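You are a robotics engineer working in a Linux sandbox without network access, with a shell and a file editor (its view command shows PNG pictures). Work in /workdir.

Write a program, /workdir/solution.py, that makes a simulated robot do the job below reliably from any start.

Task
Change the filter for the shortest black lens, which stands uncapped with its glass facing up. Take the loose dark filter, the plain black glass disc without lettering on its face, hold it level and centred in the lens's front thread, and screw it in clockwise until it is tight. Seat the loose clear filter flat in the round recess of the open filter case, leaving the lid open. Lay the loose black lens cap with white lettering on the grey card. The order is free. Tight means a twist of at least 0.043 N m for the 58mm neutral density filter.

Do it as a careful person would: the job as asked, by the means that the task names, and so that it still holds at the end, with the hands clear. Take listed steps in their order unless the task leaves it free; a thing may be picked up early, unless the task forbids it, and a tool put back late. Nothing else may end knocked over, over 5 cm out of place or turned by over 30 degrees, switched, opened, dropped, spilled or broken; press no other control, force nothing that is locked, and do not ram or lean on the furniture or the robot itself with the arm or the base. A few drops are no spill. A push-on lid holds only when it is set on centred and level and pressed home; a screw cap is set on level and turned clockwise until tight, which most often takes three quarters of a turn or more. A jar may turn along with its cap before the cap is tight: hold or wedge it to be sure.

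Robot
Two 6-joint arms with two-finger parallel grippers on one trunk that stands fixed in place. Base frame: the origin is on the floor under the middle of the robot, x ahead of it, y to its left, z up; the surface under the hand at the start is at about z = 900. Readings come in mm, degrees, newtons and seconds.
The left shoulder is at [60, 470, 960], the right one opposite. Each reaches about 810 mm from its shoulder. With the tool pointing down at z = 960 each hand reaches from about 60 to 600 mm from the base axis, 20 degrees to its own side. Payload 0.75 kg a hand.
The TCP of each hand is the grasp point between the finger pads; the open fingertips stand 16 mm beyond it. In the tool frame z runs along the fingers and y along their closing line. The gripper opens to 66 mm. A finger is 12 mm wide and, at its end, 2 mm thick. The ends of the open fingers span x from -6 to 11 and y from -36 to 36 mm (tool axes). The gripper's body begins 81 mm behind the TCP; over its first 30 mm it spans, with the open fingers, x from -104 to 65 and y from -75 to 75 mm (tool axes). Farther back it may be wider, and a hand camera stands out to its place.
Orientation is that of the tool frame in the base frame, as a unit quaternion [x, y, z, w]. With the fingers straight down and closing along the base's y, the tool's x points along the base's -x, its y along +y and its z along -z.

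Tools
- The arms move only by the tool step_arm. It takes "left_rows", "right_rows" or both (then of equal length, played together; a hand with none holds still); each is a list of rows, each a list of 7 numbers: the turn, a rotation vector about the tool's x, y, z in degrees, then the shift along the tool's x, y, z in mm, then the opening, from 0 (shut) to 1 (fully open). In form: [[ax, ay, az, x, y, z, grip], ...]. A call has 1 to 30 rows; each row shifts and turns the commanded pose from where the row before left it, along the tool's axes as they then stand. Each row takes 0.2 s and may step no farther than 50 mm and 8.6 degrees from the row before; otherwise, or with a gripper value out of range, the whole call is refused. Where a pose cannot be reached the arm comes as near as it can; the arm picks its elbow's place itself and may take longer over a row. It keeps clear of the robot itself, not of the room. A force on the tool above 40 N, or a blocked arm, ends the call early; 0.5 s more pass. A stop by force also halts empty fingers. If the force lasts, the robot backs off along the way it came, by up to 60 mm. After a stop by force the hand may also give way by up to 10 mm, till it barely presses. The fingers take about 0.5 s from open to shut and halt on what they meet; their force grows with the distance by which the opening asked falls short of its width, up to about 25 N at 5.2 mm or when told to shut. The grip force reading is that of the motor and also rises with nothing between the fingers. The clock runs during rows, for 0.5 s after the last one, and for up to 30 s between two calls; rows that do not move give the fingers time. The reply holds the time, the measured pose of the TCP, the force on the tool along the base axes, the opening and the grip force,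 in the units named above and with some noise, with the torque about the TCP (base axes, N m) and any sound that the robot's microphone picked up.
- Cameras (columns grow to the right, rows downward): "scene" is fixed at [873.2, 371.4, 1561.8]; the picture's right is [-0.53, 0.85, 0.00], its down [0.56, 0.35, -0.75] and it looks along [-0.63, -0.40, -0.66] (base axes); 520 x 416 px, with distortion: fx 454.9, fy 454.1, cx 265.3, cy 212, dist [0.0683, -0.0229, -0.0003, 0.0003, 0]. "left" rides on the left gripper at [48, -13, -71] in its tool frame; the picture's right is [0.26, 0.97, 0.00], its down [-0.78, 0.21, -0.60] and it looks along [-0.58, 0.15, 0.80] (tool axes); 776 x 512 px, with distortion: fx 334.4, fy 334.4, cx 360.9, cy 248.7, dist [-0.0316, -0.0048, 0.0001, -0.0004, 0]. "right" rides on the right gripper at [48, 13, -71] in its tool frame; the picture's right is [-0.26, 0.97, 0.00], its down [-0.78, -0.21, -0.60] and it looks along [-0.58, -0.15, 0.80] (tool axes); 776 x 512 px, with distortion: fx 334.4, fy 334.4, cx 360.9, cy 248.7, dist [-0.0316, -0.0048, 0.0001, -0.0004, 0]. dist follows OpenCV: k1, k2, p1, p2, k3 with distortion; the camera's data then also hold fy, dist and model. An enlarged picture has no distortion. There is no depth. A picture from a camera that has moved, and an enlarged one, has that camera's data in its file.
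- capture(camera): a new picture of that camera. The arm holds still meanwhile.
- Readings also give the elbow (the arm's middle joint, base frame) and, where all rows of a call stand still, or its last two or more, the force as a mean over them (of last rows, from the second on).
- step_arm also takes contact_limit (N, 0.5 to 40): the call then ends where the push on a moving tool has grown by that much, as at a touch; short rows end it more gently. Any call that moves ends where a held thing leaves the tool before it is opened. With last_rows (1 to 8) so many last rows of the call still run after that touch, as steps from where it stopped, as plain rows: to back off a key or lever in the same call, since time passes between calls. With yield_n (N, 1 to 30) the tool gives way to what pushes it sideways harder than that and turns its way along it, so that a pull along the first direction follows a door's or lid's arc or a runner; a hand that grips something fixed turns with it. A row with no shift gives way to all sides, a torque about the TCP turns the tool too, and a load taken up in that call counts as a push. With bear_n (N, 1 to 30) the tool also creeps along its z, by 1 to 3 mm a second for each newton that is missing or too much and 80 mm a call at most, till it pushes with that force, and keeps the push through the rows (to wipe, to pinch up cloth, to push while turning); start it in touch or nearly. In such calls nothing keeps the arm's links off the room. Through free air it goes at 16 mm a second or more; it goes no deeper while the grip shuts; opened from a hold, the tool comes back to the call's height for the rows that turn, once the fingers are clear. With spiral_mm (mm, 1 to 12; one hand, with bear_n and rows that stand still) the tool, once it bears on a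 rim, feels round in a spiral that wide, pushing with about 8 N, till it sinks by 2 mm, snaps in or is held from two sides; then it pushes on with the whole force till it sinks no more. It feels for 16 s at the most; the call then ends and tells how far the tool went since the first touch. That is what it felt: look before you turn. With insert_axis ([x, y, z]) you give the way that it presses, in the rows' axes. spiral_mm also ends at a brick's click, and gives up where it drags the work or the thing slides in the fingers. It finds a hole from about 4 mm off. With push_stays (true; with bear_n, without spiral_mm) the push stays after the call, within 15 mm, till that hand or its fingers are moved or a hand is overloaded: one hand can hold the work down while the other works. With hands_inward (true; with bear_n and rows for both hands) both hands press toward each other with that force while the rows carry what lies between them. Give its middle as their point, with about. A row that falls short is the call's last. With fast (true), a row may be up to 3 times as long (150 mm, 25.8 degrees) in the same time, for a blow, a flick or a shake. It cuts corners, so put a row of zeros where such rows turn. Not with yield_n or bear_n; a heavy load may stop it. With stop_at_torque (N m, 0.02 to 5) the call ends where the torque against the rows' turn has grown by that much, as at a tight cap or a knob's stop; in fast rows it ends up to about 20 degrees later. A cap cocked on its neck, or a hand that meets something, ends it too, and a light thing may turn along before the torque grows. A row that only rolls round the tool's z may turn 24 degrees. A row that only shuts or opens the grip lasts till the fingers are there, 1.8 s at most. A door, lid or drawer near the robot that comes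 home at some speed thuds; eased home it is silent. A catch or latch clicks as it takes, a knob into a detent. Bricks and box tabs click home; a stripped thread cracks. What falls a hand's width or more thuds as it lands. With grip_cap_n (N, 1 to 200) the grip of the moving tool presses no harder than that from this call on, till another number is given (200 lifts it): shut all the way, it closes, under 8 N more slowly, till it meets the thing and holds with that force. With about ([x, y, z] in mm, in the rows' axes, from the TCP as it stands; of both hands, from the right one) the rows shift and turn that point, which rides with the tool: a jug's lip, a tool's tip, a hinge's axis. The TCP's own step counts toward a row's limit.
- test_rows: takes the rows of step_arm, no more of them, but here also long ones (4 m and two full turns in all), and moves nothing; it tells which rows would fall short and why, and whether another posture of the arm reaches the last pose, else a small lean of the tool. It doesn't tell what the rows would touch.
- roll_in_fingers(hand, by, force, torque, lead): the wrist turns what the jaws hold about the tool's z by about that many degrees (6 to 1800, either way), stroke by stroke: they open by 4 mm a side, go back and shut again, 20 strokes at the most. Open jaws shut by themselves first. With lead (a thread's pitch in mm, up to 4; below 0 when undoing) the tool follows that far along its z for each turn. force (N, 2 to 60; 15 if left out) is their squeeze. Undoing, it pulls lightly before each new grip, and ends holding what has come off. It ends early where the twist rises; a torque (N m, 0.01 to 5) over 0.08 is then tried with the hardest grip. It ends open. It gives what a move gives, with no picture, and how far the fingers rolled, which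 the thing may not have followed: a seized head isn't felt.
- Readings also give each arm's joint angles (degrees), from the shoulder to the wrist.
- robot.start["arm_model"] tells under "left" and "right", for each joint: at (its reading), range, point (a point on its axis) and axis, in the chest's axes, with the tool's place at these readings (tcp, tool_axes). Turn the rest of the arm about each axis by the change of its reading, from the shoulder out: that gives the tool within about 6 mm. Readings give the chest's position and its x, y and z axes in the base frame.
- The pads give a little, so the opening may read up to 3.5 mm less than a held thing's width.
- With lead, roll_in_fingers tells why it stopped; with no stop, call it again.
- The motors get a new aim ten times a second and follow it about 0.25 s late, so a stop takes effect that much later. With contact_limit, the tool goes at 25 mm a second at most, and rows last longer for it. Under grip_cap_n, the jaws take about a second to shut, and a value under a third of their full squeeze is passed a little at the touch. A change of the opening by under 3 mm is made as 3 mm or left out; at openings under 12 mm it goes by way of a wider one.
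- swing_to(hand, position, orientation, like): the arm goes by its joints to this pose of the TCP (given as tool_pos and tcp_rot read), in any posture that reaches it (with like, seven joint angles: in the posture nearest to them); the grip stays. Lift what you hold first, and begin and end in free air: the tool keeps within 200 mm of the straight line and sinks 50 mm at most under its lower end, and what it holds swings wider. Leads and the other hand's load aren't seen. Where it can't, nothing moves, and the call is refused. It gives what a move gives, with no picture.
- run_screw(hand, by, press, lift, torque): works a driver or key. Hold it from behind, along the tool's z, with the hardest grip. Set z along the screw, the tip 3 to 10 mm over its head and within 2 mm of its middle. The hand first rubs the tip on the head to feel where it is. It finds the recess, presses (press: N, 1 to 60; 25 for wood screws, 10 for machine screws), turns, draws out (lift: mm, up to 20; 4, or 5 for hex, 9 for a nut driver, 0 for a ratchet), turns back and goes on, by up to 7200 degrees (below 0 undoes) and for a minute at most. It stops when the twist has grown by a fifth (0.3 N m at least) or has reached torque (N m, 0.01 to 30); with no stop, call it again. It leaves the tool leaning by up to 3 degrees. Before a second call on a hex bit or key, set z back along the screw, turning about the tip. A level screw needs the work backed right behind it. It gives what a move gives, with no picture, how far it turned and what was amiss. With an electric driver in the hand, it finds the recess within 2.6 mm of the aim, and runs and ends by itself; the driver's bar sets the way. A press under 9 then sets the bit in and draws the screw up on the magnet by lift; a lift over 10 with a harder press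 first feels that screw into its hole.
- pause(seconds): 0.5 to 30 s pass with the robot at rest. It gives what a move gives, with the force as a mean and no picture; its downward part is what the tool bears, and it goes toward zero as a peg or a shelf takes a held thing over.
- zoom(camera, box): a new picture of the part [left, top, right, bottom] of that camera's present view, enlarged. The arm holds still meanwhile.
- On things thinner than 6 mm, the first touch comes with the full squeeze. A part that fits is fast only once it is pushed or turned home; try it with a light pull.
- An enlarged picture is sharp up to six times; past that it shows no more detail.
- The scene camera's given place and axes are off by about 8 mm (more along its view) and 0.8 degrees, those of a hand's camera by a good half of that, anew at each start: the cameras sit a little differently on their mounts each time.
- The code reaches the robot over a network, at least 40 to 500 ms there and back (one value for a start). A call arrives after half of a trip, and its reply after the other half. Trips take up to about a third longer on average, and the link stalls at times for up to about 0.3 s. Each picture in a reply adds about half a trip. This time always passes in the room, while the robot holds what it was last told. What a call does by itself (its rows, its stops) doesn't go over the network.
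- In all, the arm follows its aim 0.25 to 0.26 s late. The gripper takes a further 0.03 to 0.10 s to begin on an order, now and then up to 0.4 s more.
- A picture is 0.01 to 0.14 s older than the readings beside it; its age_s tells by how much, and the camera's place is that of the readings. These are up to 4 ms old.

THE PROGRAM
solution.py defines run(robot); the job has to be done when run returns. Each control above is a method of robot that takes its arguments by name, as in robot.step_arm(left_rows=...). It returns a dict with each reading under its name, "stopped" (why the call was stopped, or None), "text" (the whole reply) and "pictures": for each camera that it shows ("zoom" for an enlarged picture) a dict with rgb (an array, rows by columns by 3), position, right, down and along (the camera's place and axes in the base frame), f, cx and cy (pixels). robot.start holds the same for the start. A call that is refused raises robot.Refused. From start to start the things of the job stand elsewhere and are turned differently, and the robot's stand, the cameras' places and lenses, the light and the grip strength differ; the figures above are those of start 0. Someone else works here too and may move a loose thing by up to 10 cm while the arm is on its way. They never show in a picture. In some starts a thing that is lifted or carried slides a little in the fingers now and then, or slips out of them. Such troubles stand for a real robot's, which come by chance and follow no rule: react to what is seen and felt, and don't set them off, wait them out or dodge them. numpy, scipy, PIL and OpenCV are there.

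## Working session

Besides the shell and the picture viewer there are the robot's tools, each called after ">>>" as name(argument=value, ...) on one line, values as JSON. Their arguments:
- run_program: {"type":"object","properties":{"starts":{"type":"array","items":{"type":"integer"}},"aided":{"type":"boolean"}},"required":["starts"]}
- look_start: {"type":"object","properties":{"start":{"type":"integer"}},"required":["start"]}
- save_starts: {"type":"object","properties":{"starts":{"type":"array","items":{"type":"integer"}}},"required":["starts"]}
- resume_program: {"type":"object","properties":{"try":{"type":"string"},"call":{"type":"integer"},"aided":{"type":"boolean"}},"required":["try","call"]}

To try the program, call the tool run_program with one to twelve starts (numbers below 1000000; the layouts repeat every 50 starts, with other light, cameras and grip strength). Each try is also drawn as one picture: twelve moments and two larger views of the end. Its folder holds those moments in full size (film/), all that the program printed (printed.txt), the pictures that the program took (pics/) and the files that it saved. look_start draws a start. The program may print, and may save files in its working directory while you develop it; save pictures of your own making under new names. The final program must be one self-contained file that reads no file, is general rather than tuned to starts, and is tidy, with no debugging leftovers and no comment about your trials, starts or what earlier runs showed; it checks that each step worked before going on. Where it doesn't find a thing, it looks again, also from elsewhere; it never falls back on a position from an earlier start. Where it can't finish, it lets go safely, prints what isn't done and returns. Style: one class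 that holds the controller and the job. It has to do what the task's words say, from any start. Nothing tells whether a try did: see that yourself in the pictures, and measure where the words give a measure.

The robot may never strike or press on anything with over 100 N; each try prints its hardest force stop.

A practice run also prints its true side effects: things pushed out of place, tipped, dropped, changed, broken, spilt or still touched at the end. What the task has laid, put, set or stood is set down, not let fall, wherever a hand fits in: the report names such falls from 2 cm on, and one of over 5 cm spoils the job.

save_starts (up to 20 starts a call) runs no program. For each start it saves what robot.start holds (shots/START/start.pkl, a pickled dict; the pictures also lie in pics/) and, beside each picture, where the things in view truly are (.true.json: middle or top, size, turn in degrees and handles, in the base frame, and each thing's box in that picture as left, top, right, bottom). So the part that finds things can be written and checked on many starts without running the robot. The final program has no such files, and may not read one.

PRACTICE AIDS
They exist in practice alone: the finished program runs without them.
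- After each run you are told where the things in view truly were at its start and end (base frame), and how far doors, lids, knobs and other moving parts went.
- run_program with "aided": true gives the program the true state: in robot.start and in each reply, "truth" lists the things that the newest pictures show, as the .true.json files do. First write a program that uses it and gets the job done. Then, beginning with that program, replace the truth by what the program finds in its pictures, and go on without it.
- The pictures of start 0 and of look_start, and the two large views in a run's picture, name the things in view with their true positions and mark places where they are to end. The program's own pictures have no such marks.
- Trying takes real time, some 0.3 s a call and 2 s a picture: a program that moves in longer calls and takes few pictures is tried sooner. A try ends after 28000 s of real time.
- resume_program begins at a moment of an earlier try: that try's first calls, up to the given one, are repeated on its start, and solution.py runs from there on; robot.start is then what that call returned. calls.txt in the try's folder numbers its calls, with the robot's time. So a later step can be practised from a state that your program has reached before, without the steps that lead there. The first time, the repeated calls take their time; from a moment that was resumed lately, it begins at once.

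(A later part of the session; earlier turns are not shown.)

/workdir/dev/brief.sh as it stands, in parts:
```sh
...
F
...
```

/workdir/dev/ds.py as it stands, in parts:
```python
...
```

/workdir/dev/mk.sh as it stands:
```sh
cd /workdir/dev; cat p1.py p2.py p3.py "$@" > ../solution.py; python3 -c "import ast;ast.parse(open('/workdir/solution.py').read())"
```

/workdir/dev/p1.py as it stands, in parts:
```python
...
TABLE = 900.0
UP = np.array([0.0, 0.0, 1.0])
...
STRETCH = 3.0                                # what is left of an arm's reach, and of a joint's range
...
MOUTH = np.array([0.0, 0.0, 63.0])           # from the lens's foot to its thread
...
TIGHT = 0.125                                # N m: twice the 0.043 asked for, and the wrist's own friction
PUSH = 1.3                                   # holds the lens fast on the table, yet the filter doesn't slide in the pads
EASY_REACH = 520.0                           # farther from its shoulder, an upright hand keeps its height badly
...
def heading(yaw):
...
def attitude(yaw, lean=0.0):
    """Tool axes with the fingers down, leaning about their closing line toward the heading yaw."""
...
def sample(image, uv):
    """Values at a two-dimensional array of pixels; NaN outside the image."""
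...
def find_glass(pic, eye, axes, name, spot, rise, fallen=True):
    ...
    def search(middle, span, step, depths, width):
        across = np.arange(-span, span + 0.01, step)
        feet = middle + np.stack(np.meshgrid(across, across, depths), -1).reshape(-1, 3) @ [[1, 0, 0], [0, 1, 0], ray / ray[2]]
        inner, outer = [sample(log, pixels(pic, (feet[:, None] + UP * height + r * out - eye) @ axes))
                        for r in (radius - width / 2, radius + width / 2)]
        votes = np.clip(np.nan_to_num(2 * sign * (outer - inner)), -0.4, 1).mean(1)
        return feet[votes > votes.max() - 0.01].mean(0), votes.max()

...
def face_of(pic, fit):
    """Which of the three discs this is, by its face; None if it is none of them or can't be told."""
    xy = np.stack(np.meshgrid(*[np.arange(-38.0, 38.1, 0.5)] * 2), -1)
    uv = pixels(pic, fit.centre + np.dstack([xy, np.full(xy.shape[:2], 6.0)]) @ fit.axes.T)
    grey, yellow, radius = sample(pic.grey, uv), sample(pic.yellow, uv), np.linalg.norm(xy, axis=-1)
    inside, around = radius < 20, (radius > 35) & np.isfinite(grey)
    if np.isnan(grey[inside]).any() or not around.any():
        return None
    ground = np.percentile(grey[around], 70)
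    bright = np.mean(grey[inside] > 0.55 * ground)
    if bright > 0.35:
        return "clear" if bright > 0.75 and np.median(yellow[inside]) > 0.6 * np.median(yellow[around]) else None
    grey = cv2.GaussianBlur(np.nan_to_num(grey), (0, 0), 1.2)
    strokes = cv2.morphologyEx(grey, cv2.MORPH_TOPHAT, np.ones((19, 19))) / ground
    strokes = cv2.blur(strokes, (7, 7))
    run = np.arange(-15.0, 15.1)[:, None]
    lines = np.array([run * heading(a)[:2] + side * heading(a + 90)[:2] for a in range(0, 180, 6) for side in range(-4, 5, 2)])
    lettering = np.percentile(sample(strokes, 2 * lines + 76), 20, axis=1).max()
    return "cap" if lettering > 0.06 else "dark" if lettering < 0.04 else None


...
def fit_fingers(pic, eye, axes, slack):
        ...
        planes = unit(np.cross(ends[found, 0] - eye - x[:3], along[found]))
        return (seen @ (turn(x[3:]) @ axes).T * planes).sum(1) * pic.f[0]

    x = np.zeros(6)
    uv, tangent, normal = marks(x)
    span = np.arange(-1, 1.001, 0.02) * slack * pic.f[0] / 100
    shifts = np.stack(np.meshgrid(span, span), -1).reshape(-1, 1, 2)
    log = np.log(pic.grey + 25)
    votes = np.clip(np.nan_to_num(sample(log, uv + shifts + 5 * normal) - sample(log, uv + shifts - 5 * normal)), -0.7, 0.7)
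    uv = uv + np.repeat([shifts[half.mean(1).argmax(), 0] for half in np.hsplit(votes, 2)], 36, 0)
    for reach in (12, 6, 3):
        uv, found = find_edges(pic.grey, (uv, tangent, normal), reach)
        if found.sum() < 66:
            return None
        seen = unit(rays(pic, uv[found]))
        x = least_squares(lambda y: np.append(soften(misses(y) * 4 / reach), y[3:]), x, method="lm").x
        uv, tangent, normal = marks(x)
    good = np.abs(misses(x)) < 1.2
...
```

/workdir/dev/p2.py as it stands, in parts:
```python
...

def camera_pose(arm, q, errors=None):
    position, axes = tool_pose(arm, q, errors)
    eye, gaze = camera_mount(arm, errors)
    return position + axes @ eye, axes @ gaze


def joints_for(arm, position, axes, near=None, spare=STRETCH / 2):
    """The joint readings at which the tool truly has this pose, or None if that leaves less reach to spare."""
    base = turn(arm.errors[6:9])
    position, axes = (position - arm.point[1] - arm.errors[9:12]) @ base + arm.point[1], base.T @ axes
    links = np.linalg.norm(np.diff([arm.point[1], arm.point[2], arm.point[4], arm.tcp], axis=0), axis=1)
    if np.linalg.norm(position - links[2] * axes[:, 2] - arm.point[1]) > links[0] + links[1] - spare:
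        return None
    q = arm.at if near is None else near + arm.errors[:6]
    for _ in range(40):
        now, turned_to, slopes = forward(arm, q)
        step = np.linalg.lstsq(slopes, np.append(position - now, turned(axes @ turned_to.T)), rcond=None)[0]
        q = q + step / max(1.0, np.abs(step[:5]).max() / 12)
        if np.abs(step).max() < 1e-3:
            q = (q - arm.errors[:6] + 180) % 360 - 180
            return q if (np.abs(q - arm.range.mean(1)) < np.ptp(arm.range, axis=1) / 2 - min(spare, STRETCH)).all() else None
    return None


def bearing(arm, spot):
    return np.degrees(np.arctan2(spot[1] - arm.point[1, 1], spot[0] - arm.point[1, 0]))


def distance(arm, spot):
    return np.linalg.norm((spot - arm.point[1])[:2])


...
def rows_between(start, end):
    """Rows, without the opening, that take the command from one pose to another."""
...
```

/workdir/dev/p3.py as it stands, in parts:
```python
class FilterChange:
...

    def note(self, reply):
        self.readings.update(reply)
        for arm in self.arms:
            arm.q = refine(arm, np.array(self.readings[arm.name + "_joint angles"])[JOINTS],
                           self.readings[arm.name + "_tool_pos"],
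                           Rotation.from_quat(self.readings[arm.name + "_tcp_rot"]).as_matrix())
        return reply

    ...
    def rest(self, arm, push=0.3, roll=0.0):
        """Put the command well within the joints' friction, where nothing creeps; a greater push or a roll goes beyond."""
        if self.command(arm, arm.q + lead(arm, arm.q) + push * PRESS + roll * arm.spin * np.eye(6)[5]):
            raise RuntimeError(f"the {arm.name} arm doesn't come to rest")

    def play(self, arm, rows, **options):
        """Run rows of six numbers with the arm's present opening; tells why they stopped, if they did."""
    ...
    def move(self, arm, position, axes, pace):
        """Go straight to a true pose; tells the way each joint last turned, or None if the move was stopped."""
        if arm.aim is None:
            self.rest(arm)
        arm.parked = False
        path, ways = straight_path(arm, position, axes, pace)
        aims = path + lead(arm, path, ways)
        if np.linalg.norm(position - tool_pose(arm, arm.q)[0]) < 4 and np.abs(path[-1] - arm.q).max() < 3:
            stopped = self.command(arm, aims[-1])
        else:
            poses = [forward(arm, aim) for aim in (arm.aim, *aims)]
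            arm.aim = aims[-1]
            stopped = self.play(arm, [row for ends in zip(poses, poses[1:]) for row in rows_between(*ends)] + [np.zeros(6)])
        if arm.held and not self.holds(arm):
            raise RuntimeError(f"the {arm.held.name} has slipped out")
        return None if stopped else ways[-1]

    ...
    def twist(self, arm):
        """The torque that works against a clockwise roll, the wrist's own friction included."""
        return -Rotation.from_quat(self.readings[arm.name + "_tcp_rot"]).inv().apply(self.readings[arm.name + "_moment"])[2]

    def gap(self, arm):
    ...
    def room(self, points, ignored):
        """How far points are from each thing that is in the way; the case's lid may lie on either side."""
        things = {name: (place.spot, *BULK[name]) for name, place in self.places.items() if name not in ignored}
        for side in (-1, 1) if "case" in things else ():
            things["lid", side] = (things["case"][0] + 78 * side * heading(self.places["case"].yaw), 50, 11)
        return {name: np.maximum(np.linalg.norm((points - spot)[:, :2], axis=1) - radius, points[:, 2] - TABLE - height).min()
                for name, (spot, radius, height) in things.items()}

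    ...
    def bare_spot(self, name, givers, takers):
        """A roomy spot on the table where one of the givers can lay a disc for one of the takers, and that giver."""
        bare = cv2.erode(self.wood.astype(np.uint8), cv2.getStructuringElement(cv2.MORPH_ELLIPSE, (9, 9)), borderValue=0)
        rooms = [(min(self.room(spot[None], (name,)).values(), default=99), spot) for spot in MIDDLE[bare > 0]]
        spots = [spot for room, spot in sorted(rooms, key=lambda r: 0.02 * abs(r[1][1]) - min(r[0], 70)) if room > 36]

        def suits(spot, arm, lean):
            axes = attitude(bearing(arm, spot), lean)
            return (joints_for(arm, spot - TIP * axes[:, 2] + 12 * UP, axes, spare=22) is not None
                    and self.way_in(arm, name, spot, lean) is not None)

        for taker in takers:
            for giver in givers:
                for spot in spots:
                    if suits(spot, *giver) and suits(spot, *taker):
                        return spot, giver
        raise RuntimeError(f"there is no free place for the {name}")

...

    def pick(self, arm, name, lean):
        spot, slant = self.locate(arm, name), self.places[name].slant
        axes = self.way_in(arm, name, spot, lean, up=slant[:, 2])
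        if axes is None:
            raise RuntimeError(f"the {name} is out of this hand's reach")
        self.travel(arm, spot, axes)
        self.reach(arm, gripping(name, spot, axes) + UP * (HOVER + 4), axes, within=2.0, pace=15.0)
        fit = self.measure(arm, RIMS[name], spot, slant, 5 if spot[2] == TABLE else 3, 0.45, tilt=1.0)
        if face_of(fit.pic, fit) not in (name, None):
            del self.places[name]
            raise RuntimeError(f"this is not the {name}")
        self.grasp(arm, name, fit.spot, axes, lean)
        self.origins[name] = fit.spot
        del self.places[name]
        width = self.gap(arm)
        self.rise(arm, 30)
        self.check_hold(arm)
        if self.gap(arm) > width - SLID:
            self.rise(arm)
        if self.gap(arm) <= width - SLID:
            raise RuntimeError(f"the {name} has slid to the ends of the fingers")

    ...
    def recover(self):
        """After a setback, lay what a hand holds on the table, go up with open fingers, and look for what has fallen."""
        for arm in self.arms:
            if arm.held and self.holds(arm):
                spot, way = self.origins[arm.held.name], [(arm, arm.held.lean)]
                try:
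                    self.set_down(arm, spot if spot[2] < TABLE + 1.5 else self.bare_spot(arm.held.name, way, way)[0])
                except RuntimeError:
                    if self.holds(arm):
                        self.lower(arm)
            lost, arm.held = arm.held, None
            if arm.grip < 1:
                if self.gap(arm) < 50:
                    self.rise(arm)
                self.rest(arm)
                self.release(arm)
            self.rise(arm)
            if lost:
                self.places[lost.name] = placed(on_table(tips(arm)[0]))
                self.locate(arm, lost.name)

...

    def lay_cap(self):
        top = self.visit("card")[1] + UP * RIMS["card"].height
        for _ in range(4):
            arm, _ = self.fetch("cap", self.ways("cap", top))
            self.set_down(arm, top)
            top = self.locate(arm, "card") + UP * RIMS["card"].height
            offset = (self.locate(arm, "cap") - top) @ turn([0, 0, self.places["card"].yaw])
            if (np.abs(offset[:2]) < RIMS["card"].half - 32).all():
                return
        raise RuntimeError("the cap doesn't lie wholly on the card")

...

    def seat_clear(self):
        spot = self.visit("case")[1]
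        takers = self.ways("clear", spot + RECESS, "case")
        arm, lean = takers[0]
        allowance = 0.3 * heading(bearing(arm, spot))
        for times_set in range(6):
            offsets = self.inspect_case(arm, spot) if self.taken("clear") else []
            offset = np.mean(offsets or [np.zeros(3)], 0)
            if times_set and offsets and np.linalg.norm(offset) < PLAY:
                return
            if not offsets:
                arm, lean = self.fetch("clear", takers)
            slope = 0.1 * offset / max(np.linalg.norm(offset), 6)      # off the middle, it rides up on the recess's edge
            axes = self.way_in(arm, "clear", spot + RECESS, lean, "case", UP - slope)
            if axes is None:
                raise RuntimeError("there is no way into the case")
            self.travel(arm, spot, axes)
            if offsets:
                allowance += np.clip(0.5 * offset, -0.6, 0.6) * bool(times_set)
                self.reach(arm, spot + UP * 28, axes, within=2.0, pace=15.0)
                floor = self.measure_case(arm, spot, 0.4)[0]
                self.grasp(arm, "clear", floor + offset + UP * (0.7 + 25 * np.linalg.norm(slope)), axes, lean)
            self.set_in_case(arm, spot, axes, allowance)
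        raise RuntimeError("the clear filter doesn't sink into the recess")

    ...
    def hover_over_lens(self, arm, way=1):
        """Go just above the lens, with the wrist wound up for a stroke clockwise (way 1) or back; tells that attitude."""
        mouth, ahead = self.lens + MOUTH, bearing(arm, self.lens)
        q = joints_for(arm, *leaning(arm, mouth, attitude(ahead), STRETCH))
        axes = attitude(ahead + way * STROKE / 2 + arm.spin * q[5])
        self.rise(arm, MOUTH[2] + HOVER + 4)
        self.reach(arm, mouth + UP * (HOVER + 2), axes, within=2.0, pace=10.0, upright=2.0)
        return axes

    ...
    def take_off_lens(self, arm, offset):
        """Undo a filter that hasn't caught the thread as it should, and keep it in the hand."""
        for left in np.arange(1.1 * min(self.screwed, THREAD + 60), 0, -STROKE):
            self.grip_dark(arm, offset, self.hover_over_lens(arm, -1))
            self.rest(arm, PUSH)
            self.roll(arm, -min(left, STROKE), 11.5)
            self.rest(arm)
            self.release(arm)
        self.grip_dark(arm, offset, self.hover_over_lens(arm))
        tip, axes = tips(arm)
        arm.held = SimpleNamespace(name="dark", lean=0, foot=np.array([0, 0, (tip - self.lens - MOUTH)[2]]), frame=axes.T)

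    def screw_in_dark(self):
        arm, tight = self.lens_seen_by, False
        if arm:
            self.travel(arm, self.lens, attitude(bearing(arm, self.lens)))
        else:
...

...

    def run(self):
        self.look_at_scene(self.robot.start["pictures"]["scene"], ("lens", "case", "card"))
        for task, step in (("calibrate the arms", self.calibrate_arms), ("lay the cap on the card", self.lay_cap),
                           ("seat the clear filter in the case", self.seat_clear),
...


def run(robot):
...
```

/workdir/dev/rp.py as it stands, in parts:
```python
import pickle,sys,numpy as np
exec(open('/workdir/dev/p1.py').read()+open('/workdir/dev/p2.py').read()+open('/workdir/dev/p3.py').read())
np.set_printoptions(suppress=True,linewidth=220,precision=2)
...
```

```bash
cd /workdir && python3 - <<'E'
def sub(fn,pairs):
    p=open(fn).read()
    for a,b in pairs:
        assert p.count(a)==1,(fn,a,p.count(a))
        p=p.replace(a,b)
    open(fn,'w').write(p)
sub('dev/p1.py',[
("# holds the lens fast on the table, yet the filter doesn't slide in the pads","# holds the lens fast on the table; more would slide the filter up"),
("""        feet = middle + np.stack(np.meshgrid(across, across, depths), -1).reshape(-1, 3) @ [[1, 0, 0], [0, 1, 0], ray / ray[2]]
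""","""        shifts = np.stack(np.meshgrid(across, across, depths), -1).reshape(-1, 3)
        feet = middle + shifts @ [[1, 0, 0], [0, 1, 0], ray / ray[2]]
"""),
("""    run = np.arange(-15.0, 15.1)[:, None]
    lines = np.array([run * heading(a)[:2] + side * heading(a + 90)[:2] for a in range(0, 180, 6) for side in range(-4, 5, 2)])
""","""    along = np.arange(-15.0, 15.1)[:, None]
    lines = np.array([along * heading(a)[:2] + side * heading(a + 90)[:2]
                      for a in range(0, 180, 6) for side in range(-4, 5, 2)])
"""),
("""    votes = np.clip(np.nan_to_num(sample(log, uv + shifts + 5 * normal) - sample(log, uv + shifts - 5 * normal)), -0.7, 0.7)
""","""    outer, inner = [sample(log, uv + shifts + side * normal) for side in (5, -5)]
    votes = np.clip(np.nan_to_num(outer - inner), -0.7, 0.7)
"""),
])
sub('dev/p2.py',[
("""            return q if (np.abs(q - arm.range.mean(1)) < np.ptp(arm.range, axis=1) / 2 - min(spare, STRETCH)).all() else None
""","""            limits = np.ptp(arm.range, axis=1) / 2 - min(spare, STRETCH)
            return q if (np.abs(q - arm.range.mean(1)) < limits).all() else None
"""),
("def bearing(arm, spot):\n",'def bearing(arm, spot):\n    """The heading from an arm\'s shoulder to a spot."""\n'),
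("def distance(arm, spot):\n",'def distance(arm, spot):\n    """The level distance from an arm\'s shoulder to a spot."""\n'),
("def camera_pose(arm, q, errors=None):\n",'def camera_pose(arm, q, errors=None):\n    """Where a hand\'s camera truly is at these joint readings."""\n'),
])
sub('dev/p3.py',[
('''"""Put the command well within the joints' friction, where nothing creeps; a greater push or a roll goes beyond."""''',
 '''"""Put the command within the joints' friction, where nothing creeps; a greater push or a roll goes beyond."""'''),
("""            stopped = self.play(arm, [row for ends in zip(poses, poses[1:]) for row in rows_between(*ends)] + [np.zeros(6)])
""","""            rows = [row for ends in zip(poses, poses[1:]) for row in rows_between(*ends)]
            stopped = self.play(arm, rows + [np.zeros(6)])
"""),
("""        return -Rotation.from_quat(self.readings[arm.name + "_tcp_rot"]).inv().apply(self.readings[arm.name + "_moment"])[2]
""","""        axes = Rotation.from_quat(self.readings[arm.name + "_tcp_rot"]).as_matrix()
        return -axes[:, 2] @ self.readings[arm.name + "_moment"]
"""),
("""        return {name: np.maximum(np.linalg.norm((points - spot)[:, :2], axis=1) - radius, points[:, 2] - TABLE - height).min()
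""","""        heights = points[:, 2] - TABLE
        return {name: np.maximum(np.linalg.norm((points - spot)[:, :2], axis=1) - radius, heights - height).min()
"""),
("""        bare = cv2.erode(self.wood.astype(np.uint8), cv2.getStructuringElement(cv2.MORPH_ELLIPSE, (9, 9)), borderValue=0)
""","""        disc = cv2.getStructuringElement(cv2.MORPH_ELLIPSE, (9, 9))
        bare = cv2.erode(self.wood.astype(np.uint8), disc, borderValue=0)
"""),
('''"""After a setback, lay what a hand holds on the table, go up with open fingers, and look for what has fallen."""''',
 '''"""Lay what a hand still holds on the table, go up with open fingers, and look for what has fallen."""'''),
("6)      # off the middle, it rides up on the recess's edge","6)      # off the middle, it rides on the recess's edge"),
('''"""Go just above the lens, with the wrist wound up for a stroke clockwise (way 1) or back; tells that attitude."""''',
 '''"""Go just above the lens, the wrist wound up for a stroke clockwise (way 1) or back; tells that attitude."""'''),
("""        arm.held = SimpleNamespace(name="dark", lean=0, foot=np.array([0, 0, (tip - self.lens - MOUTH)[2]]), frame=axes.T)
""","""        arm.held = SimpleNamespace(name="dark", lean=0, foot=UP * (tip - self.lens - MOUTH), frame=axes.T)
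"""),
("    def note(self, reply):\n",'    def note(self, reply):\n        """Keep the newest readings."""\n'),
("    def pick(self, arm, name, lean):\n",'    def pick(self, arm, name, lean):\n        """Look at a loose disc once more, take it by its rim, and lift it if it sits well in the fingers."""\n'),
("    def lay_cap(self):\n",'    def lay_cap(self):\n        """Lay the cap on the middle of the card, till it is seen to lie wholly on it."""\n'),
("    def seat_clear(self):\n",'    def seat_clear(self):\n        """Set the clear filter into the case, and again till it is seen to lie in the middle of the recess."""\n'),
("    def screw_in_dark(self):\n",'    def screw_in_dark(self):\n        """Screw the dark filter in, looking after each stroke, till it feels tight and is seen to have sunk."""\n'),
("    def run(self):\n",'    def run(self):\n        """Do the steps of the job, each with several attempts, and print what is left undone."""\n'),
])
E
sh dev/mk.sh spy.py; cp dev/p1.py dev/p1_042.py; cp dev/p2.py dev/p2_042.py; cp dev/p3.py dev/p3_042.py
```

```text
(no output)
```

>>> run_program(starts=[1,5,11,12,47,2], aided=true)

```text
start 1: the program ran to its end; ended at 729 s after 362 calls; force stops 0; side effects: none; picture: runs/042_start1/film.png
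truly, at the start (base frame, mm): standard prime lens middle [380.0, -20.0, 936.0], turned -90.0 degrees; 58mm UV filter middle [385.0, 171.0, 903.0], turned 97.0 degrees; 58mm UV filter case top [462.0, 399.0, 903.0], turned -87.0 degrees; standard prime front cap middle [306.0, -247.0, 904.0], turned -46.0 degrees; plastic grey card middle [597.0, 111.0, 901.0], turned -69.0 degrees; standard lens focus ring middle [380.0, -20.0, 949.0], turned to 0.0 degrees (shut 0.0, open 110.0); standard prime rear cap middle [380.0, -20.0, 907.0], turned -90.0 degrees; 58mm neutral density filter middle [450.0, -120.0, 903.0], turned -90.0 degrees; 58mm UV filter case lid middle [383.0, 395.0, 905.0], turned to 175.0 degrees (shut 0.0, open 175.0); 58mm UV filter case middle [462.0, 399.0, 904.0], turned -87.0 degrees; 58mm neutral density filter case lid middle [650.0, -127.0, 922.0], turned to -0.0 degrees (shut 0.0, open 175.0); 58mm neutral density filter case middle [652.0, -126.0, 913.0], turned -71.0 degrees
truly, at the end (base frame, mm): standard prime lens middle [361.0, -42.0, 936.0], turned -128.0 degrees; 58mm UV filter middle [462.0, 399.0, 907.0], turned 100.0 degrees; 58mm UV filter case top [462.0, 399.0, 903.0], turned -87.0 degrees; standard prime front cap middle [595.0, 112.0, 906.0], turned -20.0 degrees; plastic grey card middle [596.0, 111.0, 901.0], turned -69.0 degrees; 58mm UV filter case lid middle [383.0, 395.0, 905.0], turned to 175.0 degrees (shut 0.0, open 175.0); 58mm UV filter case middle [462.0, 399.0, 904.0], turned -87.0 degrees
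truly, parts that move: standard lens focus ring turns from 0 (shut) to 110 (open) degrees: 0 at the start, 0 to 0 on the way, 0 at the end; 58mm UV filter case lid turns from 0 (shut) to 175 (open) degrees: 175 at the start, 175 to 175 on the way, 175 at the end; 58mm neutral density filter case lid turns from 0 (shut) to 175 (open) degrees: -0 at the start, -0 to -0 on the way, -0 at the end; 58mm polarizing filter case lid turns from 0 (shut) to 175 (open) degrees: -0 at the start, -0 to -0 on the way, -0 at the end; 58mm polarizer ring turns from 0 (shut) to 360 (open) degrees: 0 at the start, 0 to 0 on the way, 0 at the end; 82mm UV filter case lid turns from 0 (shut) to 175 (open) degrees: -0 at the start, -0 to -0 on the way, -0 at the end; 77mm polarizing filter case lid turns from 0 (shut) to 175 (open) degrees: -0 at the start, -0 to -0 on the way, -0 at the end; 77mm polarizer ring turns from 0 (shut) to 360 (open) degrees: -0 at the start, -0 to -0 on the way, -0 at the end
Trying to lay the cap on the card: a thing isn't where it was expected

start 5: the program ran to its end; ended at 729 s after 366 calls; force stops 0; side effects: none; picture: runs/042_start5/film.png
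truly, at the start (base frame, mm): standard prime lens middle [380.0, -20.0, 936.0], turned -90.0 degrees; 58mm UV filter middle [383.0, 161.0, 903.0], turned 119.0 degrees; 58mm UV filter case top [539.0, 259.0, 903.0], turned 117.0 degrees; standard prime front cap middle [272.0, -144.0, 904.0], turned 51.0 degrees; plastic grey card middle [514.0, 94.0, 901.0], turned -114.0 degrees; standard lens focus ring middle [380.0, -20.0, 949.0], turned to 0.0 degrees (shut 0.0, open 110.0); standard prime rear cap middle [380.0, -20.0, 907.0], turned -90.0 degrees; 58mm neutral density filter middle [450.0, -120.0, 903.0], turned -90.0 degrees; 58mm UV filter case middle [539.0, 259.0, 904.0], turned 117.0 degrees; 58mm UV filter case lid middle [609.0, 295.0, 905.0], turned to 175.0 degrees (shut 0.0, open 175.0); 58mm neutral density filter case lid middle [650.0, -127.0, 922.0], turned to -0.0 degrees (shut 0.0, open 175.0); 58mm neutral density filter case middle [652.0, -126.0, 913.0], turned -71.0 degrees
truly, at the end (base frame, mm): standard prime lens middle [363.0, -47.0, 936.0], turned -108.0 degrees; 58mm UV filter middle [539.0, 259.0, 907.0], turned 84.0 degrees; 58mm UV filter case top [539.0, 259.0, 903.0], turned 117.0 degrees; standard prime front cap middle [512.0, 95.0, 906.0], turned 26.0 degrees; plastic grey card middle [514.0, 94.0, 901.0], turned -114.0 degrees; 58mm UV filter case middle [539.0, 259.0, 904.0], turned 117.0 degrees; 58mm UV filter case lid middle [609.0, 295.0, 905.0], turned to 175.0 degrees (shut 0.0, open 175.0)
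truly, parts that move: standard lens focus ring turns from 0 (shut) to 110 (open) degrees: 0 at the start, 0 to 0 on the way, 0 at the end; 58mm UV filter case lid turns from 0 (shut) to 175 (open) degrees: 175 at the start, 175 to 175 on the way, 175 at the end; 58mm neutral density filter case lid turns from 0 (shut) to 175 (open) degrees: -0 at the start, -0 to -0 on the way, -0 at the end; 58mm polarizing filter case lid turns from 0 (shut) to 175 (open) degrees: -0 at the start, -0 to -0 on the way, -0 at the end; 58mm polarizer ring turns from 0 (shut) to 360 (open) degrees: 0 at the start, 0 to 0 on the way, 0 at the end; 82mm UV filter case lid turns from 0 (shut) to 175 (open) degrees: -0 at the start, -0 to -0 on the way, -0 at the end; 77mm polarizing filter case lid turns from 0 (shut) to 175 (open) degrees: -0 at the start, -0 to -0 on the way, -0 at the end; 77mm polarizer ring turns from 0 (shut) to 360 (open) degrees: -0 at the start, -0 to -0 on the way, -0 at the end
Trying to seat the clear filter in the case: the clear has slipped out
Trying to seat the clear filter in the case: a thing isn't where it was expected

start 11: the program ran to its end; ended at 663 s after 406 calls; force stops 0; side effects: none; picture: runs/042_start11/film.png
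truly, at the start (base frame, mm): standard prime lens middle [430.0, -120.0, 936.0], turned -90.0 degrees; 58mm UV filter middle [424.0, 84.0, 903.0], turned 81.0 degrees; 58mm UV filter case top [500.0, 255.0, 903.0], turned 10.0 degrees; standard prime front cap middle [525.0, -309.0, 904.0], turned -1.0 degrees; plastic grey card middle [592.0, 94.0, 901.0], turned -161.0 degrees; standard lens focus ring middle [430.0, -120.0, 949.0], turned to 0.0 degrees (shut 0.0, open 110.0); standard prime rear cap middle [430.0, -120.0, 907.0], turned -90.0 degrees; 58mm neutral density filter middle [500.0, -220.0, 903.0], turned -90.0 degrees; 58mm UV filter case lid middle [514.0, 177.0, 905.0], turned to 175.0 degrees (shut 0.0, open 175.0); 58mm UV filter case middle [500.0, 255.0, 904.0], turned 10.0 degrees
truly, at the end (base frame, mm): standard prime lens middle [427.0, -116.0, 936.0], turned -115.0 degrees; 58mm UV filter middle [499.0, 255.0, 907.0], turned 87.0 degrees; 58mm UV filter case top [499.0, 255.0, 903.0], turned 10.0 degrees; standard prime front cap middle [592.0, 94.0, 906.0], turned 66.0 degrees; plastic grey card middle [592.0, 93.0, 901.0], turned -161.0 degrees; 58mm UV filter case middle [499.0, 255.0, 904.0], turned 10.0 degrees; standard prime focus switch middle [415.0, -152.0, 931.0], slid to 0.0 (shut 0.0, open 4.0); 58mm neutral density filter middle [427.0, -116.0, 965.0], turned -11.0 degrees; standard lens focus ring middle [427.0, -116.0, 949.0], turned to 0.0 degrees (shut 0.0, open 110.0)
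truly, parts that move: standard lens focus ring turns from 0 (shut) to 110 (open) degrees: 0 at the start, 0 to 0 on the way, 0 at the end; 58mm UV filter case lid turns from 0 (shut) to 175 (open) degrees: 175 at the start, 175 to 175 on the way, 175 at the end; 58mm polarizing filter case lid turns from 0 (shut) to 175 (open) degrees: -0 at the start, -0 to -0 on the way, -0 at the end; 58mm polarizer ring turns from 0 (shut) to 360 (open) degrees: 0 at the start, 0 to 0 on the way, 0 at the end; 82mm UV filter case lid turns from 0 (shut) to 175 (open) degrees: -0 at the start, -0 to -0 on the way, -0 at the end; 58mm neutral density filter case lid turns from 0 (shut) to 175 (open) degrees: -0 at the start, -0 to -0 on the way, -0 at the end; 77mm polarizing filter case lid turns from 0 (shut) to 175 (open) degrees: -0 at the start, -0 to -0 on the way, -0 at the end; 77mm polarizer ring turns from 0 (shut) to 360 (open) degrees: -0 at the start, -0 to -0 on the way, -0 at the end
Trying to lay the cap on the card: a thing isn't where it was expected
Trying to lay the cap on the card: the cap is out of this hand's reach

start 12: the program ran to its end; ended at 564 s after 285 calls; force stops 0; side effects: none; picture: runs/042_start12/film.png
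truly, at the start (base frame, mm): standard prime lens middle [380.0, -120.0, 936.0], turned -90.0 degrees; 58mm UV filter middle [372.0, 83.0, 903.0], turned -47.0 degrees; 58mm UV filter case top [490.0, 115.0, 903.0], turned 23.0 degrees; standard prime front cap middle [280.0, -238.0, 904.0], turned 73.0 degrees; plastic grey card middle [530.0, -56.0, 901.0], turned -155.0 degrees; standard lens focus ring middle [380.0, -120.0, 949.0], turned to 0.0 degrees (shut 0.0, open 110.0); standard prime rear cap middle [380.0, -120.0, 907.0], turned -90.0 degrees; 58mm neutral density filter middle [450.0, -220.0, 903.0], turned -90.0 degrees; 58mm UV filter case middle [490.0, 115.0, 904.0], turned 23.0 degrees; 58mm UV filter case lid middle [521.0, 43.0, 905.0], turned to 175.0 degrees (shut 0.0, open 175.0); 58mm neutral density filter case lid middle [650.0, -227.0, 922.0], turned to -0.0 degrees (shut 0.0, open 175.0); 58mm neutral density filter case middle [652.0, -226.0, 913.0], turned -71.0 degrees
truly, at the end (base frame, mm): standard prime lens middle [379.0, -121.0, 936.0], turned -103.0 degrees; 58mm UV filter middle [490.0, 115.0, 907.0], turned -66.0 degrees; 58mm UV filter case top [490.0, 115.0, 903.0], turned 23.0 degrees; standard prime front cap middle [530.0, -57.0, 906.0], turned 60.0 degrees; plastic grey card middle [530.0, -56.0, 901.0], turned -155.0 degrees; standard prime focus switch middle [375.0, -159.0, 931.0], slid to 0.0 (shut 0.0, open 4.0); 58mm neutral density filter middle [379.0, -121.0, 965.0], turned 15.0 degrees; standard lens focus ring middle [379.0, -121.0, 949.0], turned to 0.0 degrees (shut 0.0, open 110.0); standard prime rear cap middle [379.0, -121.0, 907.0], turned -103.0 degrees
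truly, parts that move: standard lens focus ring turns from 0 (shut) to 110 (open) degrees: 0 at the start, 0 to 0 on the way, 0 at the end; 58mm UV filter case lid turns from 0 (shut) to 175 (open) degrees: 175 at the start, 175 to 175 on the way, 175 at the end; 58mm neutral density filter case lid turns from 0 (shut) to 175 (open) degrees: -0 at the start, -0 to -0 on the way, -0 at the end; 58mm polarizing filter case lid turns from 0 (shut) to 175 (open) degrees: -0 at the start, -0 to -0 on the way, -0 at the end; 82mm UV filter case lid turns from 0 (shut) to 175 (open) degrees: -0 at the start, -0 to -0 on the way, -0 at the end; 58mm polarizer ring turns from 0 (shut) to 360 (open) degrees: 0 at the start, 0 to 0 on the way, 0 at the end; 77mm polarizing filter case lid turns from 0 (shut) to 175 (open) degrees: -0 at the start, -0 to -0 on the way, -0 at the end; 77mm polarizer ring turns from 0 (shut) to 360 (open) degrees: -0 at the start, -0 to -0 on the way, -0 at the end
Trying to lay the cap on the card: a thing isn't where it was expected

start 47: the program ran to its end; ended at 473 s after 296 calls; force stops 0; side effects: none; picture: runs/042_start47/film.png
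truly, at the start (base frame, mm): standard prime lens middle [380.0, -120.0, 936.0], turned -90.0 degrees; 58mm UV filter middle [372.0, 105.0, 903.0], turned -152.0 degrees; 58mm UV filter case top [496.0, 100.0, 903.0], turned 66.0 degrees; standard prime front cap middle [353.0, -225.0, 904.0], turned 29.0 degrees; plastic grey card middle [500.0, -41.0, 901.0], turned -112.0 degrees; standard lens focus ring middle [380.0, -120.0, 949.0], turned to 0.0 degrees (shut 0.0, open 110.0); standard prime rear cap middle [380.0, -120.0, 907.0], turned -90.0 degrees; 58mm neutral density filter middle [450.0, -220.0, 903.0], turned -90.0 degrees; 58mm UV filter case middle [496.0, 100.0, 904.0], turned 66.0 degrees; 58mm UV filter case lid middle [568.0, 68.0, 905.0], turned to 175.0 degrees (shut 0.0, open 175.0); 58mm neutral density filter case lid middle [650.0, -227.0, 922.0], turned to -0.0 degrees (shut 0.0, open 175.0); 58mm neutral density filter case middle [652.0, -227.0, 913.0], turned -71.0 degrees
truly, at the end (base frame, mm): standard prime lens middle [379.0, -122.0, 936.0], turned -105.0 degrees; 58mm UV filter middle [496.0, 100.0, 907.0], turned -173.0 degrees; 58mm UV filter case top [496.0, 100.0, 903.0], turned 66.0 degrees; standard prime front cap middle [497.0, -41.0, 906.0], turned 63.0 degrees; plastic grey card middle [496.0, -41.0, 901.0], turned -112.0 degrees; standard prime focus switch middle [374.0, -159.0, 931.0], slid to 0.0 (shut 0.0, open 4.0); 58mm neutral density filter middle [379.0, -122.0, 965.0], turned 12.0 degrees; standard lens focus ring middle [379.0, -122.0, 949.0], turned to 0.0 degrees (shut 0.0, open 110.0); standard prime rear cap middle [379.0, -122.0, 907.0], turned -105.0 degrees
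truly, parts that move: standard lens focus ring turns from 0 (shut) to 110 (open) degrees: 0 at the start, 0 to 0 on the way, 0 at the end; 58mm UV filter case lid turns from 0 (shut) to 175 (open) degrees: 175 at the start, 175 to 175 on the way, 175 at the end; 58mm neutral density filter case lid turns from 0 (shut) to 175 (open) degrees: -0 at the start, -0 to -0 on the way, -0 at the end; 58mm polarizing filter case lid turns from 0 (shut) to 175 (open) degrees: -0 at the start, -0 to -0 on the way, -0 at the end; 58mm polarizer ring turns from 0 (shut) to 360 (open) degrees: 0 at the start, 0 to 0 on the way, 0 at the end; 82mm UV filter case lid turns from 0 (shut) to 175 (open) degrees: -0 at the start, -0 to -0 on the way, -0 at the end; 77mm polarizing filter case lid turns from 0 (shut) to 175 (open) degrees: -0 at the start, -0 to -0 on the way, -0 at the end; 77mm polarizer ring turns from 0 (shut) to 360 (open) degrees: -0 at the start, -0 to -0 on the way, -0 at the end

start 2: the program ran to its end; ended at 551 s after 349 calls; force stops 0; side effects: none; picture: runs/042_start2/film.png
truly, at the start (base frame, mm): standard prime lens middle [430.0, -70.0, 936.0], turned -90.0 degrees; 58mm UV filter middle [443.0, 137.0, 903.0], turned -108.0 degrees; 58mm UV filter case top [473.0, 300.0, 903.0], turned -77.0 degrees; standard prime front cap middle [422.0, -235.0, 904.0], turned 11.0 degrees; plastic grey card middle [603.0, 124.0, 901.0], turned -97.0 degrees; standard lens focus ring middle [430.0, -70.0, 949.0], turned to 0.0 degrees (shut 0.0, open 110.0); standard prime rear cap middle [430.0, -70.0, 907.0], turned -90.0 degrees; 58mm UV filter case lid middle [396.0, 282.0, 905.0], turned to 175.0 degrees (shut 0.0, open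 175.0); 58mm neutral density filter middle [500.0, -170.0, 903.0], turned -90.0 degrees; 58mm UV filter case middle [473.0, 300.0, 904.0], turned -77.0 degrees
truly, at the end (base frame, mm): standard prime lens middle [415.0, -88.0, 936.0], turned -106.0 degrees; 58mm UV filter middle [473.0, 299.0, 907.0], turned 122.0 degrees; 58mm UV filter case top [472.0, 298.0, 903.0], turned -77.0 degrees; standard prime front cap middle [605.0, 124.0, 906.0], turned 22.0 degrees; plastic grey card middle [603.0, 124.0, 901.0], turned -97.0 degrees; 58mm UV filter case lid middle [395.0, 281.0, 905.0], turned to 175.0 degrees (shut 0.0, open 175.0); 58mm UV filter case middle [472.0, 299.0, 904.0], turned -77.0 degrees; 58mm neutral density filter middle [415.0, -88.0, 965.0], turned 10.0 degrees; standard lens focus ring middle [415.0, -88.0, 949.0], turned to 0.0 degrees (shut 0.0, open 110.0)
truly, parts that move: standard lens focus ring turns from 0 (shut) to 110 (open) degrees: 0 at the start, 0 to 0 on the way, 0 at the end; 58mm UV filter case lid turns from 0 (shut) to 175 (open) degrees: 175 at the start, 175 to 175 on the way, 175 at the end; 58mm polarizing filter case lid turns from 0 (shut) to 175 (open) degrees: -0 at the start, -0 to -0 on the way, -0 at the end; 58mm polarizer ring turns from 0 (shut) to 360 (open) degrees: 0 at the start, 0 to 0 on the way, 0 at the end; 82mm UV filter case lid turns from 0 (shut) to 175 (open) degrees: -0 at the start, -0 to -0 on the way, -0 at the end; 58mm neutral density filter case lid turns from 0 (shut) to 175 (open) degrees: -0 at the start, -0 to -0 on the way, -0 at the end; 77mm polarizing filter case lid turns from 0 (shut) to 175 (open) degrees: -0 at the start, -0 to -0 on the way, -0 at the end; 77mm polarizer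 ring turns from 0 (shut) to 360 (open) degrees: -0 at the start, -0 to -0 on the way, -0 at the end
Trying to seat the clear filter in the case: a thing isn't where it was expected
```

```bash
cd /workdir; python3 dev/tw.py '042_*' 2>/dev/null | head -6; sh dev/brief.sh 042 1 5 11 12 47 2;  grep  "roll\|release\|run_in\|tighten\|shut\|inspect_dark" runs/042_start1/trace.txt | sed 's/  */ /g; s/\[ /[/g' | tail -n 52 | cut -c1-170
```

```text
ns/042_start1 end rel 130 lens before -28 end -38 13:7 4:12 1:14 1:17 1:22
s/042_start11 end rel 104 lens before -3 end -25 16:9 13:7 5:7 0:13 0:7 0:19 0:14
s/042_start12 end rel 118 lens before -1 end -13 19:6 9:8 6:11 3:9 0:13 0:13 0:17
ns/042_start2 end rel 116 lens before -11 end -16 17:6 8:10 5:13 1:15 -1:13
s/042_start47 end rel 117 lens before -8 end -15 13:13 10:9 6:11 3:9 0:13 0:22
ns/042_start5 end rel 129 lens before -6 end -18 19:11 15:7 6:9 2:9 0:11 0:17 0:15
== 1
 98 t 205 measure right cap [304. -245.9 900. ] [1] -> !! a thing isn't where it was expected 
case [0.1 -0.2 -0. ] [0.2 -0. 0. ] ;dark [-0.2 0.1 -0.5] ;run_in 263.2;dark [0. -0. -0.8] ;run_in 592.7;dark [-0. 0.1 -1.8] ;run_in 699.3;dark [0.1 -0.1 -1.7] ;tighten True 758.1;dark [-0. 0.1 -2.1] ;
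0.141 0.167 0.215 {'clear': (0, [903.0, 910.0]), 'cap': (0, [902.0, 910.0]), 'dark': (0, [962.0, 969.0]), 'lens': (0, [908.0, 963.0])}
== 5
169 t 348 pick left clear 0 [19] -> !! the clear has slipped out 
185 t 374 measure left clear [365.6 152.9 900. ] [1] -> !! a thing isn't where it was expected 
case [-0.2 -0.3 -0. ] [0. -0.1 -0. ] ;dark [0.4 -0.1 -1.5] ;run_in 329.5;dark [-0.1 0. -1.7] ;run_in 394.9;dark [-0. -0. -1.6] ;run_in 699.5;dark [-0. -0. -2.3] ;tighten True 736.7;dark [0. -0. -2.5] ;
0.107 0.174 0.149 {'clear': (0, [903.0, 910.0]), 'cap': (0, [902.0, 910.0]), 'dark': (0, [962.0, 969.0]), 'lens': (0, [908.0, 963.0])}
== 11
 93 t 164 measure right cap [522.1 -301.6 900. ] [1] -> !! a thing isn't where it was expected 
105 t 194 pick right cap 0 [5] -> !! the cap is out of this hand's reach 
case [1.1 -1.6 -0. ] [0.9 -1.6 0. ] ;case [-0.2 0.2 -0. ] [-0.3 0.4 -0. ] ;run_in 329.5;dark [0. 0. -1.1] ;run_in 658.9;dark [0. 0. -1.9] ;tighten True 763.4;dark [0.1 -0. -1.9] ;
0.066 0.194 0.143 {'clear': (0, [903.0, 910.0]), 'cap': (0, [902.0, 910.0]), 'dark': (0, [962.0, 969.0]), 'lens': (0, [908.0, 963.0])}
== 12
 98 t 193 measure right cap [276.9 -232.1 900. ] [1] -> !! a thing isn't where it was expected 
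case [-0.3 0.4 0. ] [-0.3 0.5 0. ] ;run_in 329.9;dark [-0. -0. -1.2] ;run_in 659.3;dark [0.1 0. -1.5] ;tighten True 732.3;dark [0.1 0. -1.8] ;
0.132 0.126 0.167 {'clear': (0, [903.0, 910.0]), 'cap': (0, [902.0, 910.0]), 'dark': (0, [962.0, 969.0]), 'lens': (0, [908.0, 963.0])}
== 47
case [-0.1 -0.5 0. ] [0.1 -0.3 0. ] ;run_in 329.4;dark [0.2 0.1 -0.8] ;run_in 592.3;dark [-0. -0. -1.6] ;run_in 699.5;dark [0. 0. -1.9] ;tighten True 732.0;dark [-0.1 -0. -2. ] ;
0.090 0.130 0.216 {'clear': (0, [903.0, 910.0]), 'cap': (0, [902.0, 910.0]), 'dark': (0, [962.0, 969.0]), 'lens': (0, [908.0, 963.0])}
== 2
192 t 288 measure left clear [443.5 138.4 900. ] [1] -> !! a thing isn't where it was expected 
case [0.4 -0.1 0. ] [0.4 0.2 -0. ] ;dark [0.1 0.3 -0.9] ;run_in 329.5;dark [0.2 -0. -0.8] ;run_in 659.0;dark [0.1 -0.1 -1.5] ;tighten True 733.7;dark [0.1 0. -1.8] ;
0.135 0.148 0.131 {'clear': (0, [903.0, 910.0]), 'cap': (0, [902.0, 910.0]), 'dark': (0, [962.0, 969.0]), 'lens': (0, [908.0, 963.0])}
130 t 273 shut right [1] -> tip [398.2 -278.3 903.5] tilt [-0.1 0. ] q5 -2 gap 59.1 Fz 3.2 tw 0.052
142 t 296 release right [1] -> tip [272.3 -67.5 905.5] tilt [0. -0.2] q5 13 gap 65.9 Fz 0.5 tw -0.025
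163 t 341 shut left [1] -> tip [271.8 -75.8 903.4] tilt [18.1 -14.6] q5 42 gap 59.1 Fz 0.3 tw -0.009
177 t 369 release left [1] -> tip [596.9 104.9 906.8] tilt [19.2 -13. ] q5 1 gap 65.9 Fz 2.8 tw 0.056
206 t 419 shut left [1] -> tip [385.4 167.2 902.8] tilt [-0.1 0.2] q5 1 gap 58.6 Fz 0.1 tw -0.023
228 t 454 release left [1] -> tip [463.2 392.9 908.1] tilt [0. -0.] q5 -29 gap 65.9 Fz 1.4 tw 0.016
261 t 530 shut right [1] -> tip [446.9 -120. 903.4] tilt [-0. 0.1] q5 -47 gap 58.6 Fz -0.3 tw -0.011
281 t 566 roll right 66 11.5 [1] -> 65.46 tip [378.4 -20.3 965.2] tilt [-0.4 -0.6] q5 -100 gap 58.6 Fz 0.1 tw -0.007 lens[381, -21]/-90/0/908 dark[381, -21]/-25/0/963
282 t 568 roll right 66 11.5 [1] -> 65.86 tip [378.2 -20.2 964.9] tilt [-0.4 -0.5] q5 -34 gap 58.6 Fz 11.4 tw 0.046 lens[381, -20]/-90/0/908 dark[381, -20]/-91/0/962
283 t 570 roll right 66 11.5 [1] -> 66.22 tip [377.3 -20.2 964.9] tilt [-0.7 -0.7] q5 32 gap 58.6 Fz 6.4 tw 0.008 lens[380, -21]/-92/1/908 dark[380, -20]/-157/1/962
284 t 572 roll right 66 11.5 [1] -> 65.71 tip [376.1 -18.6 963.9] tilt [-0.8 -0.6] q5 98 gap 58.6 Fz -6.2 tw 0.088 lens[379, -19]/-117/0/908 dark[379, -19]/138/0/962
286 t 574 inspect_dark right [1] -> [-0.2 0.1 -0.5] 
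291 t 584 release right [1] -> tip [358.4 -43.3 964. ] tilt [-0.7 -0.4] q5 98 gap 65.9 Fz 9.7 tw -0.042 lens[362, -43]/-117/1/908 dark[362, -43]/138/1/962
291 t 584 run_in right [12] -> 263.23733982315923
298 t 601 inspect_dark right [1] -> [0. -0. -0.8] 
301 t 609 shut right [1] -> tip [359.4 -42.3 965.7] tilt [-0.1 0.1] q5 -165 gap 58.6 Fz 1.2 tw -0.001
303 t 614 roll right 66 11.5 [1] -> 65.67 tip [359.3 -42.6 965.3] tilt [-0.1 -0.1] q5 -99 gap 58.6 Fz 8.7 tw 0.077 lens[362, -43]/-117/0/908 dark[362, -43]/72/0/962
304 t 616 roll right 66 11.5 [1] -> 65.74 tip [359.3 -42.6 964.9] tilt [-0.2 -0.1] q5 -34 gap 58.6 Fz 15.4 tw 0.055 lens[362, -43]/-117/0/908 dark[362, -43]/6/0/962
305 t 618 roll right 66 11.5 [1] -> 66.02 tip [359.1 -42.7 964.8] tilt [-0.2 -0.1] q5 32 gap 58.6 Fz 16.4 tw 0.045 lens[362, -43]/-117/0/908 dark[362, -43]/-60/0/962
306 t 620 roll right 66 11.5 [1] -> 66.13 tip [359. -42.9 964.6] tilt [-0.2 -0.1] q5 98 gap 58.6 Fz 5.7 tw 0.027 lens[362, -43]/-118/0/908 dark[362, -43]/-126/0/962
307 t 622 roll right 66 11.5 [1] -> 65.93 tip [359.1 -42.8 964.4] tilt [-0.2 -0.1] q5 164 gap 58.6 Fz 16.7 tw 0.050 lens[362, -43]/-118/0/908 dark[362, -43]/168/0/962
309 t 625 release right [1] -> tip [359.1 -42.8 964.5] tilt [-0.2 -0.1] q5 164 gap 65.9 Fz 1.9 tw -0.051 lens[362, -43]/-118/0/908 dark[362, -43]/168/0/962
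309 t 625 run_in right [8] -> 592.7398059759421
316 t 645 inspect_dark right [1] -> [-0. 0.1 -1.8] 
322 t 657 shut right [1] -> tip [359.5 -41.8 966.3] tilt [0.2 0.2] q5 -165 gap 59.1 Fz 1.6 tw -0.022
324 t 659 roll right 21.45 11.5 [1] -> 21.1 tip [359.7 -42.3 965.2] tilt [0.1 0.1] q5 -144 gap 59.1 Fz 12.9 tw 0.034 lens[361, -43]/-118/0/908 dark[361, -43]/147/0/962
325 t 661 roll right 21.45 11.5 [1] -> 21.34 tip [359.7 -42.7 965.2] tilt [0.1 -0. ] q5 -122 gap 59.1 Fz 11.2 tw 0.043 lens[361, -43]/-118/0/908 dark[361, -43]/126/0/961
326 t 662 roll right 21.45 11.5 [1] -> 21.05 tip [359.8 -42.8 965. ] tilt [0.1 -0. ] q5 -101 gap 59.1 Fz 15.0 tw 0.010 lens[361, -43]/-118/0/908 dark[361, -43]/105/0/961
327 t 663 roll right 21.45 11.5 [1] -> 21.56 tip [359.8 -42.8 964.9] tilt [0.1 -0. ] q5 -80 gap 59.1 Fz 16.6 tw 0.009 lens[361, -42]/-118/0/908 dark[361, -42]/83/0/961
328 t 665 roll right 21.45 11.5 [1] -> 21.54 tip [359.4 -42.8 964.8] tilt [0.1 -0. ] q5 -58 gap 59.1 Fz 14.8 tw 0.029 lens[361, -42]/-118/0/908 dark[361, -42]/62/0/961
330 t 668 release right [1] -> tip [359.4 -42.7 965. ] tilt [0.1 -0. ] q5 -58 gap 65.9 Fz 0.5 tw -0.050 lens[361, -42]/-118/0/908 dark[361, -42]/62/0/962
330 t 668 run_in right [8] -> 699.3347179868107
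336 t 679 inspect_dark right [1] -> [0.1 -0.1 -1.7] 
339 t 687 shut right [1] -> tip [358.7 -41.7 965.9] tilt [0.1 -0.1] q5 -165 gap 59.1 Fz 0.8 tw -0.036
341 t 689 roll right 4 4 [1] -> 4.164 tip [358.8 -41.6 965.6] tilt [0.1 0. ] q5 -161 gap 59.1 Fz 9.0 tw 0.057 lens[361, -42]/-118/0/908 dark[361, -42]/57/0/961
342 t 691 roll right 10 4 [1] -> 9.621 tip [358.9 -41.5 965.4] tilt [0.1 0. ] q5 -151 gap 59.1 Fz 17.4 tw 0.055 lens[361, -42]/-118/0/908 dark[362, -42]/48/0/961
343 t 692 roll right 10 4 [1] -> 10.41 tip [358.9 -41.4 965.3] tilt [0.3 0. ] q5 -141 gap 59.1 Fz 16.4 tw 0.085 lens[362, -42]/-119/0/908 dark[362, -42]/37/0/961
344 t 694 roll right 4 4 [1] -> 3.888 tip [358.1 -41.9 965.4] tilt [0.2 -0.2] q5 -137 gap 59.1 Fz 4.4 tw 0.068 lens[361, -42]/-119/0/908 dark[361, -42]/34/0/961
345 t 695 roll right 10 4 [1] -> 9.59 tip [358.3 -41.9 965.3] tilt [0.1 -0.1] q5 -127 gap 59.1 Fz 16.4 tw 0.065 lens[361, -42]/-119/0/908 dark[361, -42]/24/0/961
346 t 697 roll right 10 4 [1] -> 9.9 tip [358.2 -41.8 965.2] tilt [0.2 -0.1] q5 -117 gap 59.1 Fz 8.4 tw 0.118 lens[361, -42]/-120/0/908 dark[361, -42]/14/0/961
348 t 699 roll right 4 4 [1] -> 3.795 tip [358.2 -41.8 964.8] tilt [0.2 -0.1] q5 -113 gap 59.1 Fz 2.2 tw 0.141 lens[361, -42]/-121/0/908 dark[361, -42]/10/0/961
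349 t 701 roll right 4 4 [1] -> 3.496 tip [358.1 -41.8 964.8] tilt [0.2 -0.2] q5 -110 gap 59.1 Fz 12.9 tw 0.167 lens[361, -43]/-124/0/908 dark[361, -43]/7/0/961
350 t 702 roll right 4 4 [1] -> 3.958 tip [358.2 -41.8 964.7] tilt [0.2 -0.1] q5 -106 gap 59.1 Fz 12.3 tw 0.215 lens[361, -42]/-128/0/908 dark[361, -42]/3/0/961
352 t 705 release right [1] -> tip [358.2 -41.7 965.1] tilt [0.2 -0.1] q5 -105 gap 65.9 Fz -2.7 tw 0.033 lens[361, -42]/-128/0/908 dark[361, -42]/2/0/962
352 t 705 tighten right [13] -> True 758.1566973277875
357 t 713 inspect_dark right [1] -> [-0. 0.1 -2.1] 
```

```bash
cd /workdir && sh dev/mk.sh && cp solution.py dev/final_043.py && grep -c "truth\|pickle\|open(" solution.py
```

```text
0
```

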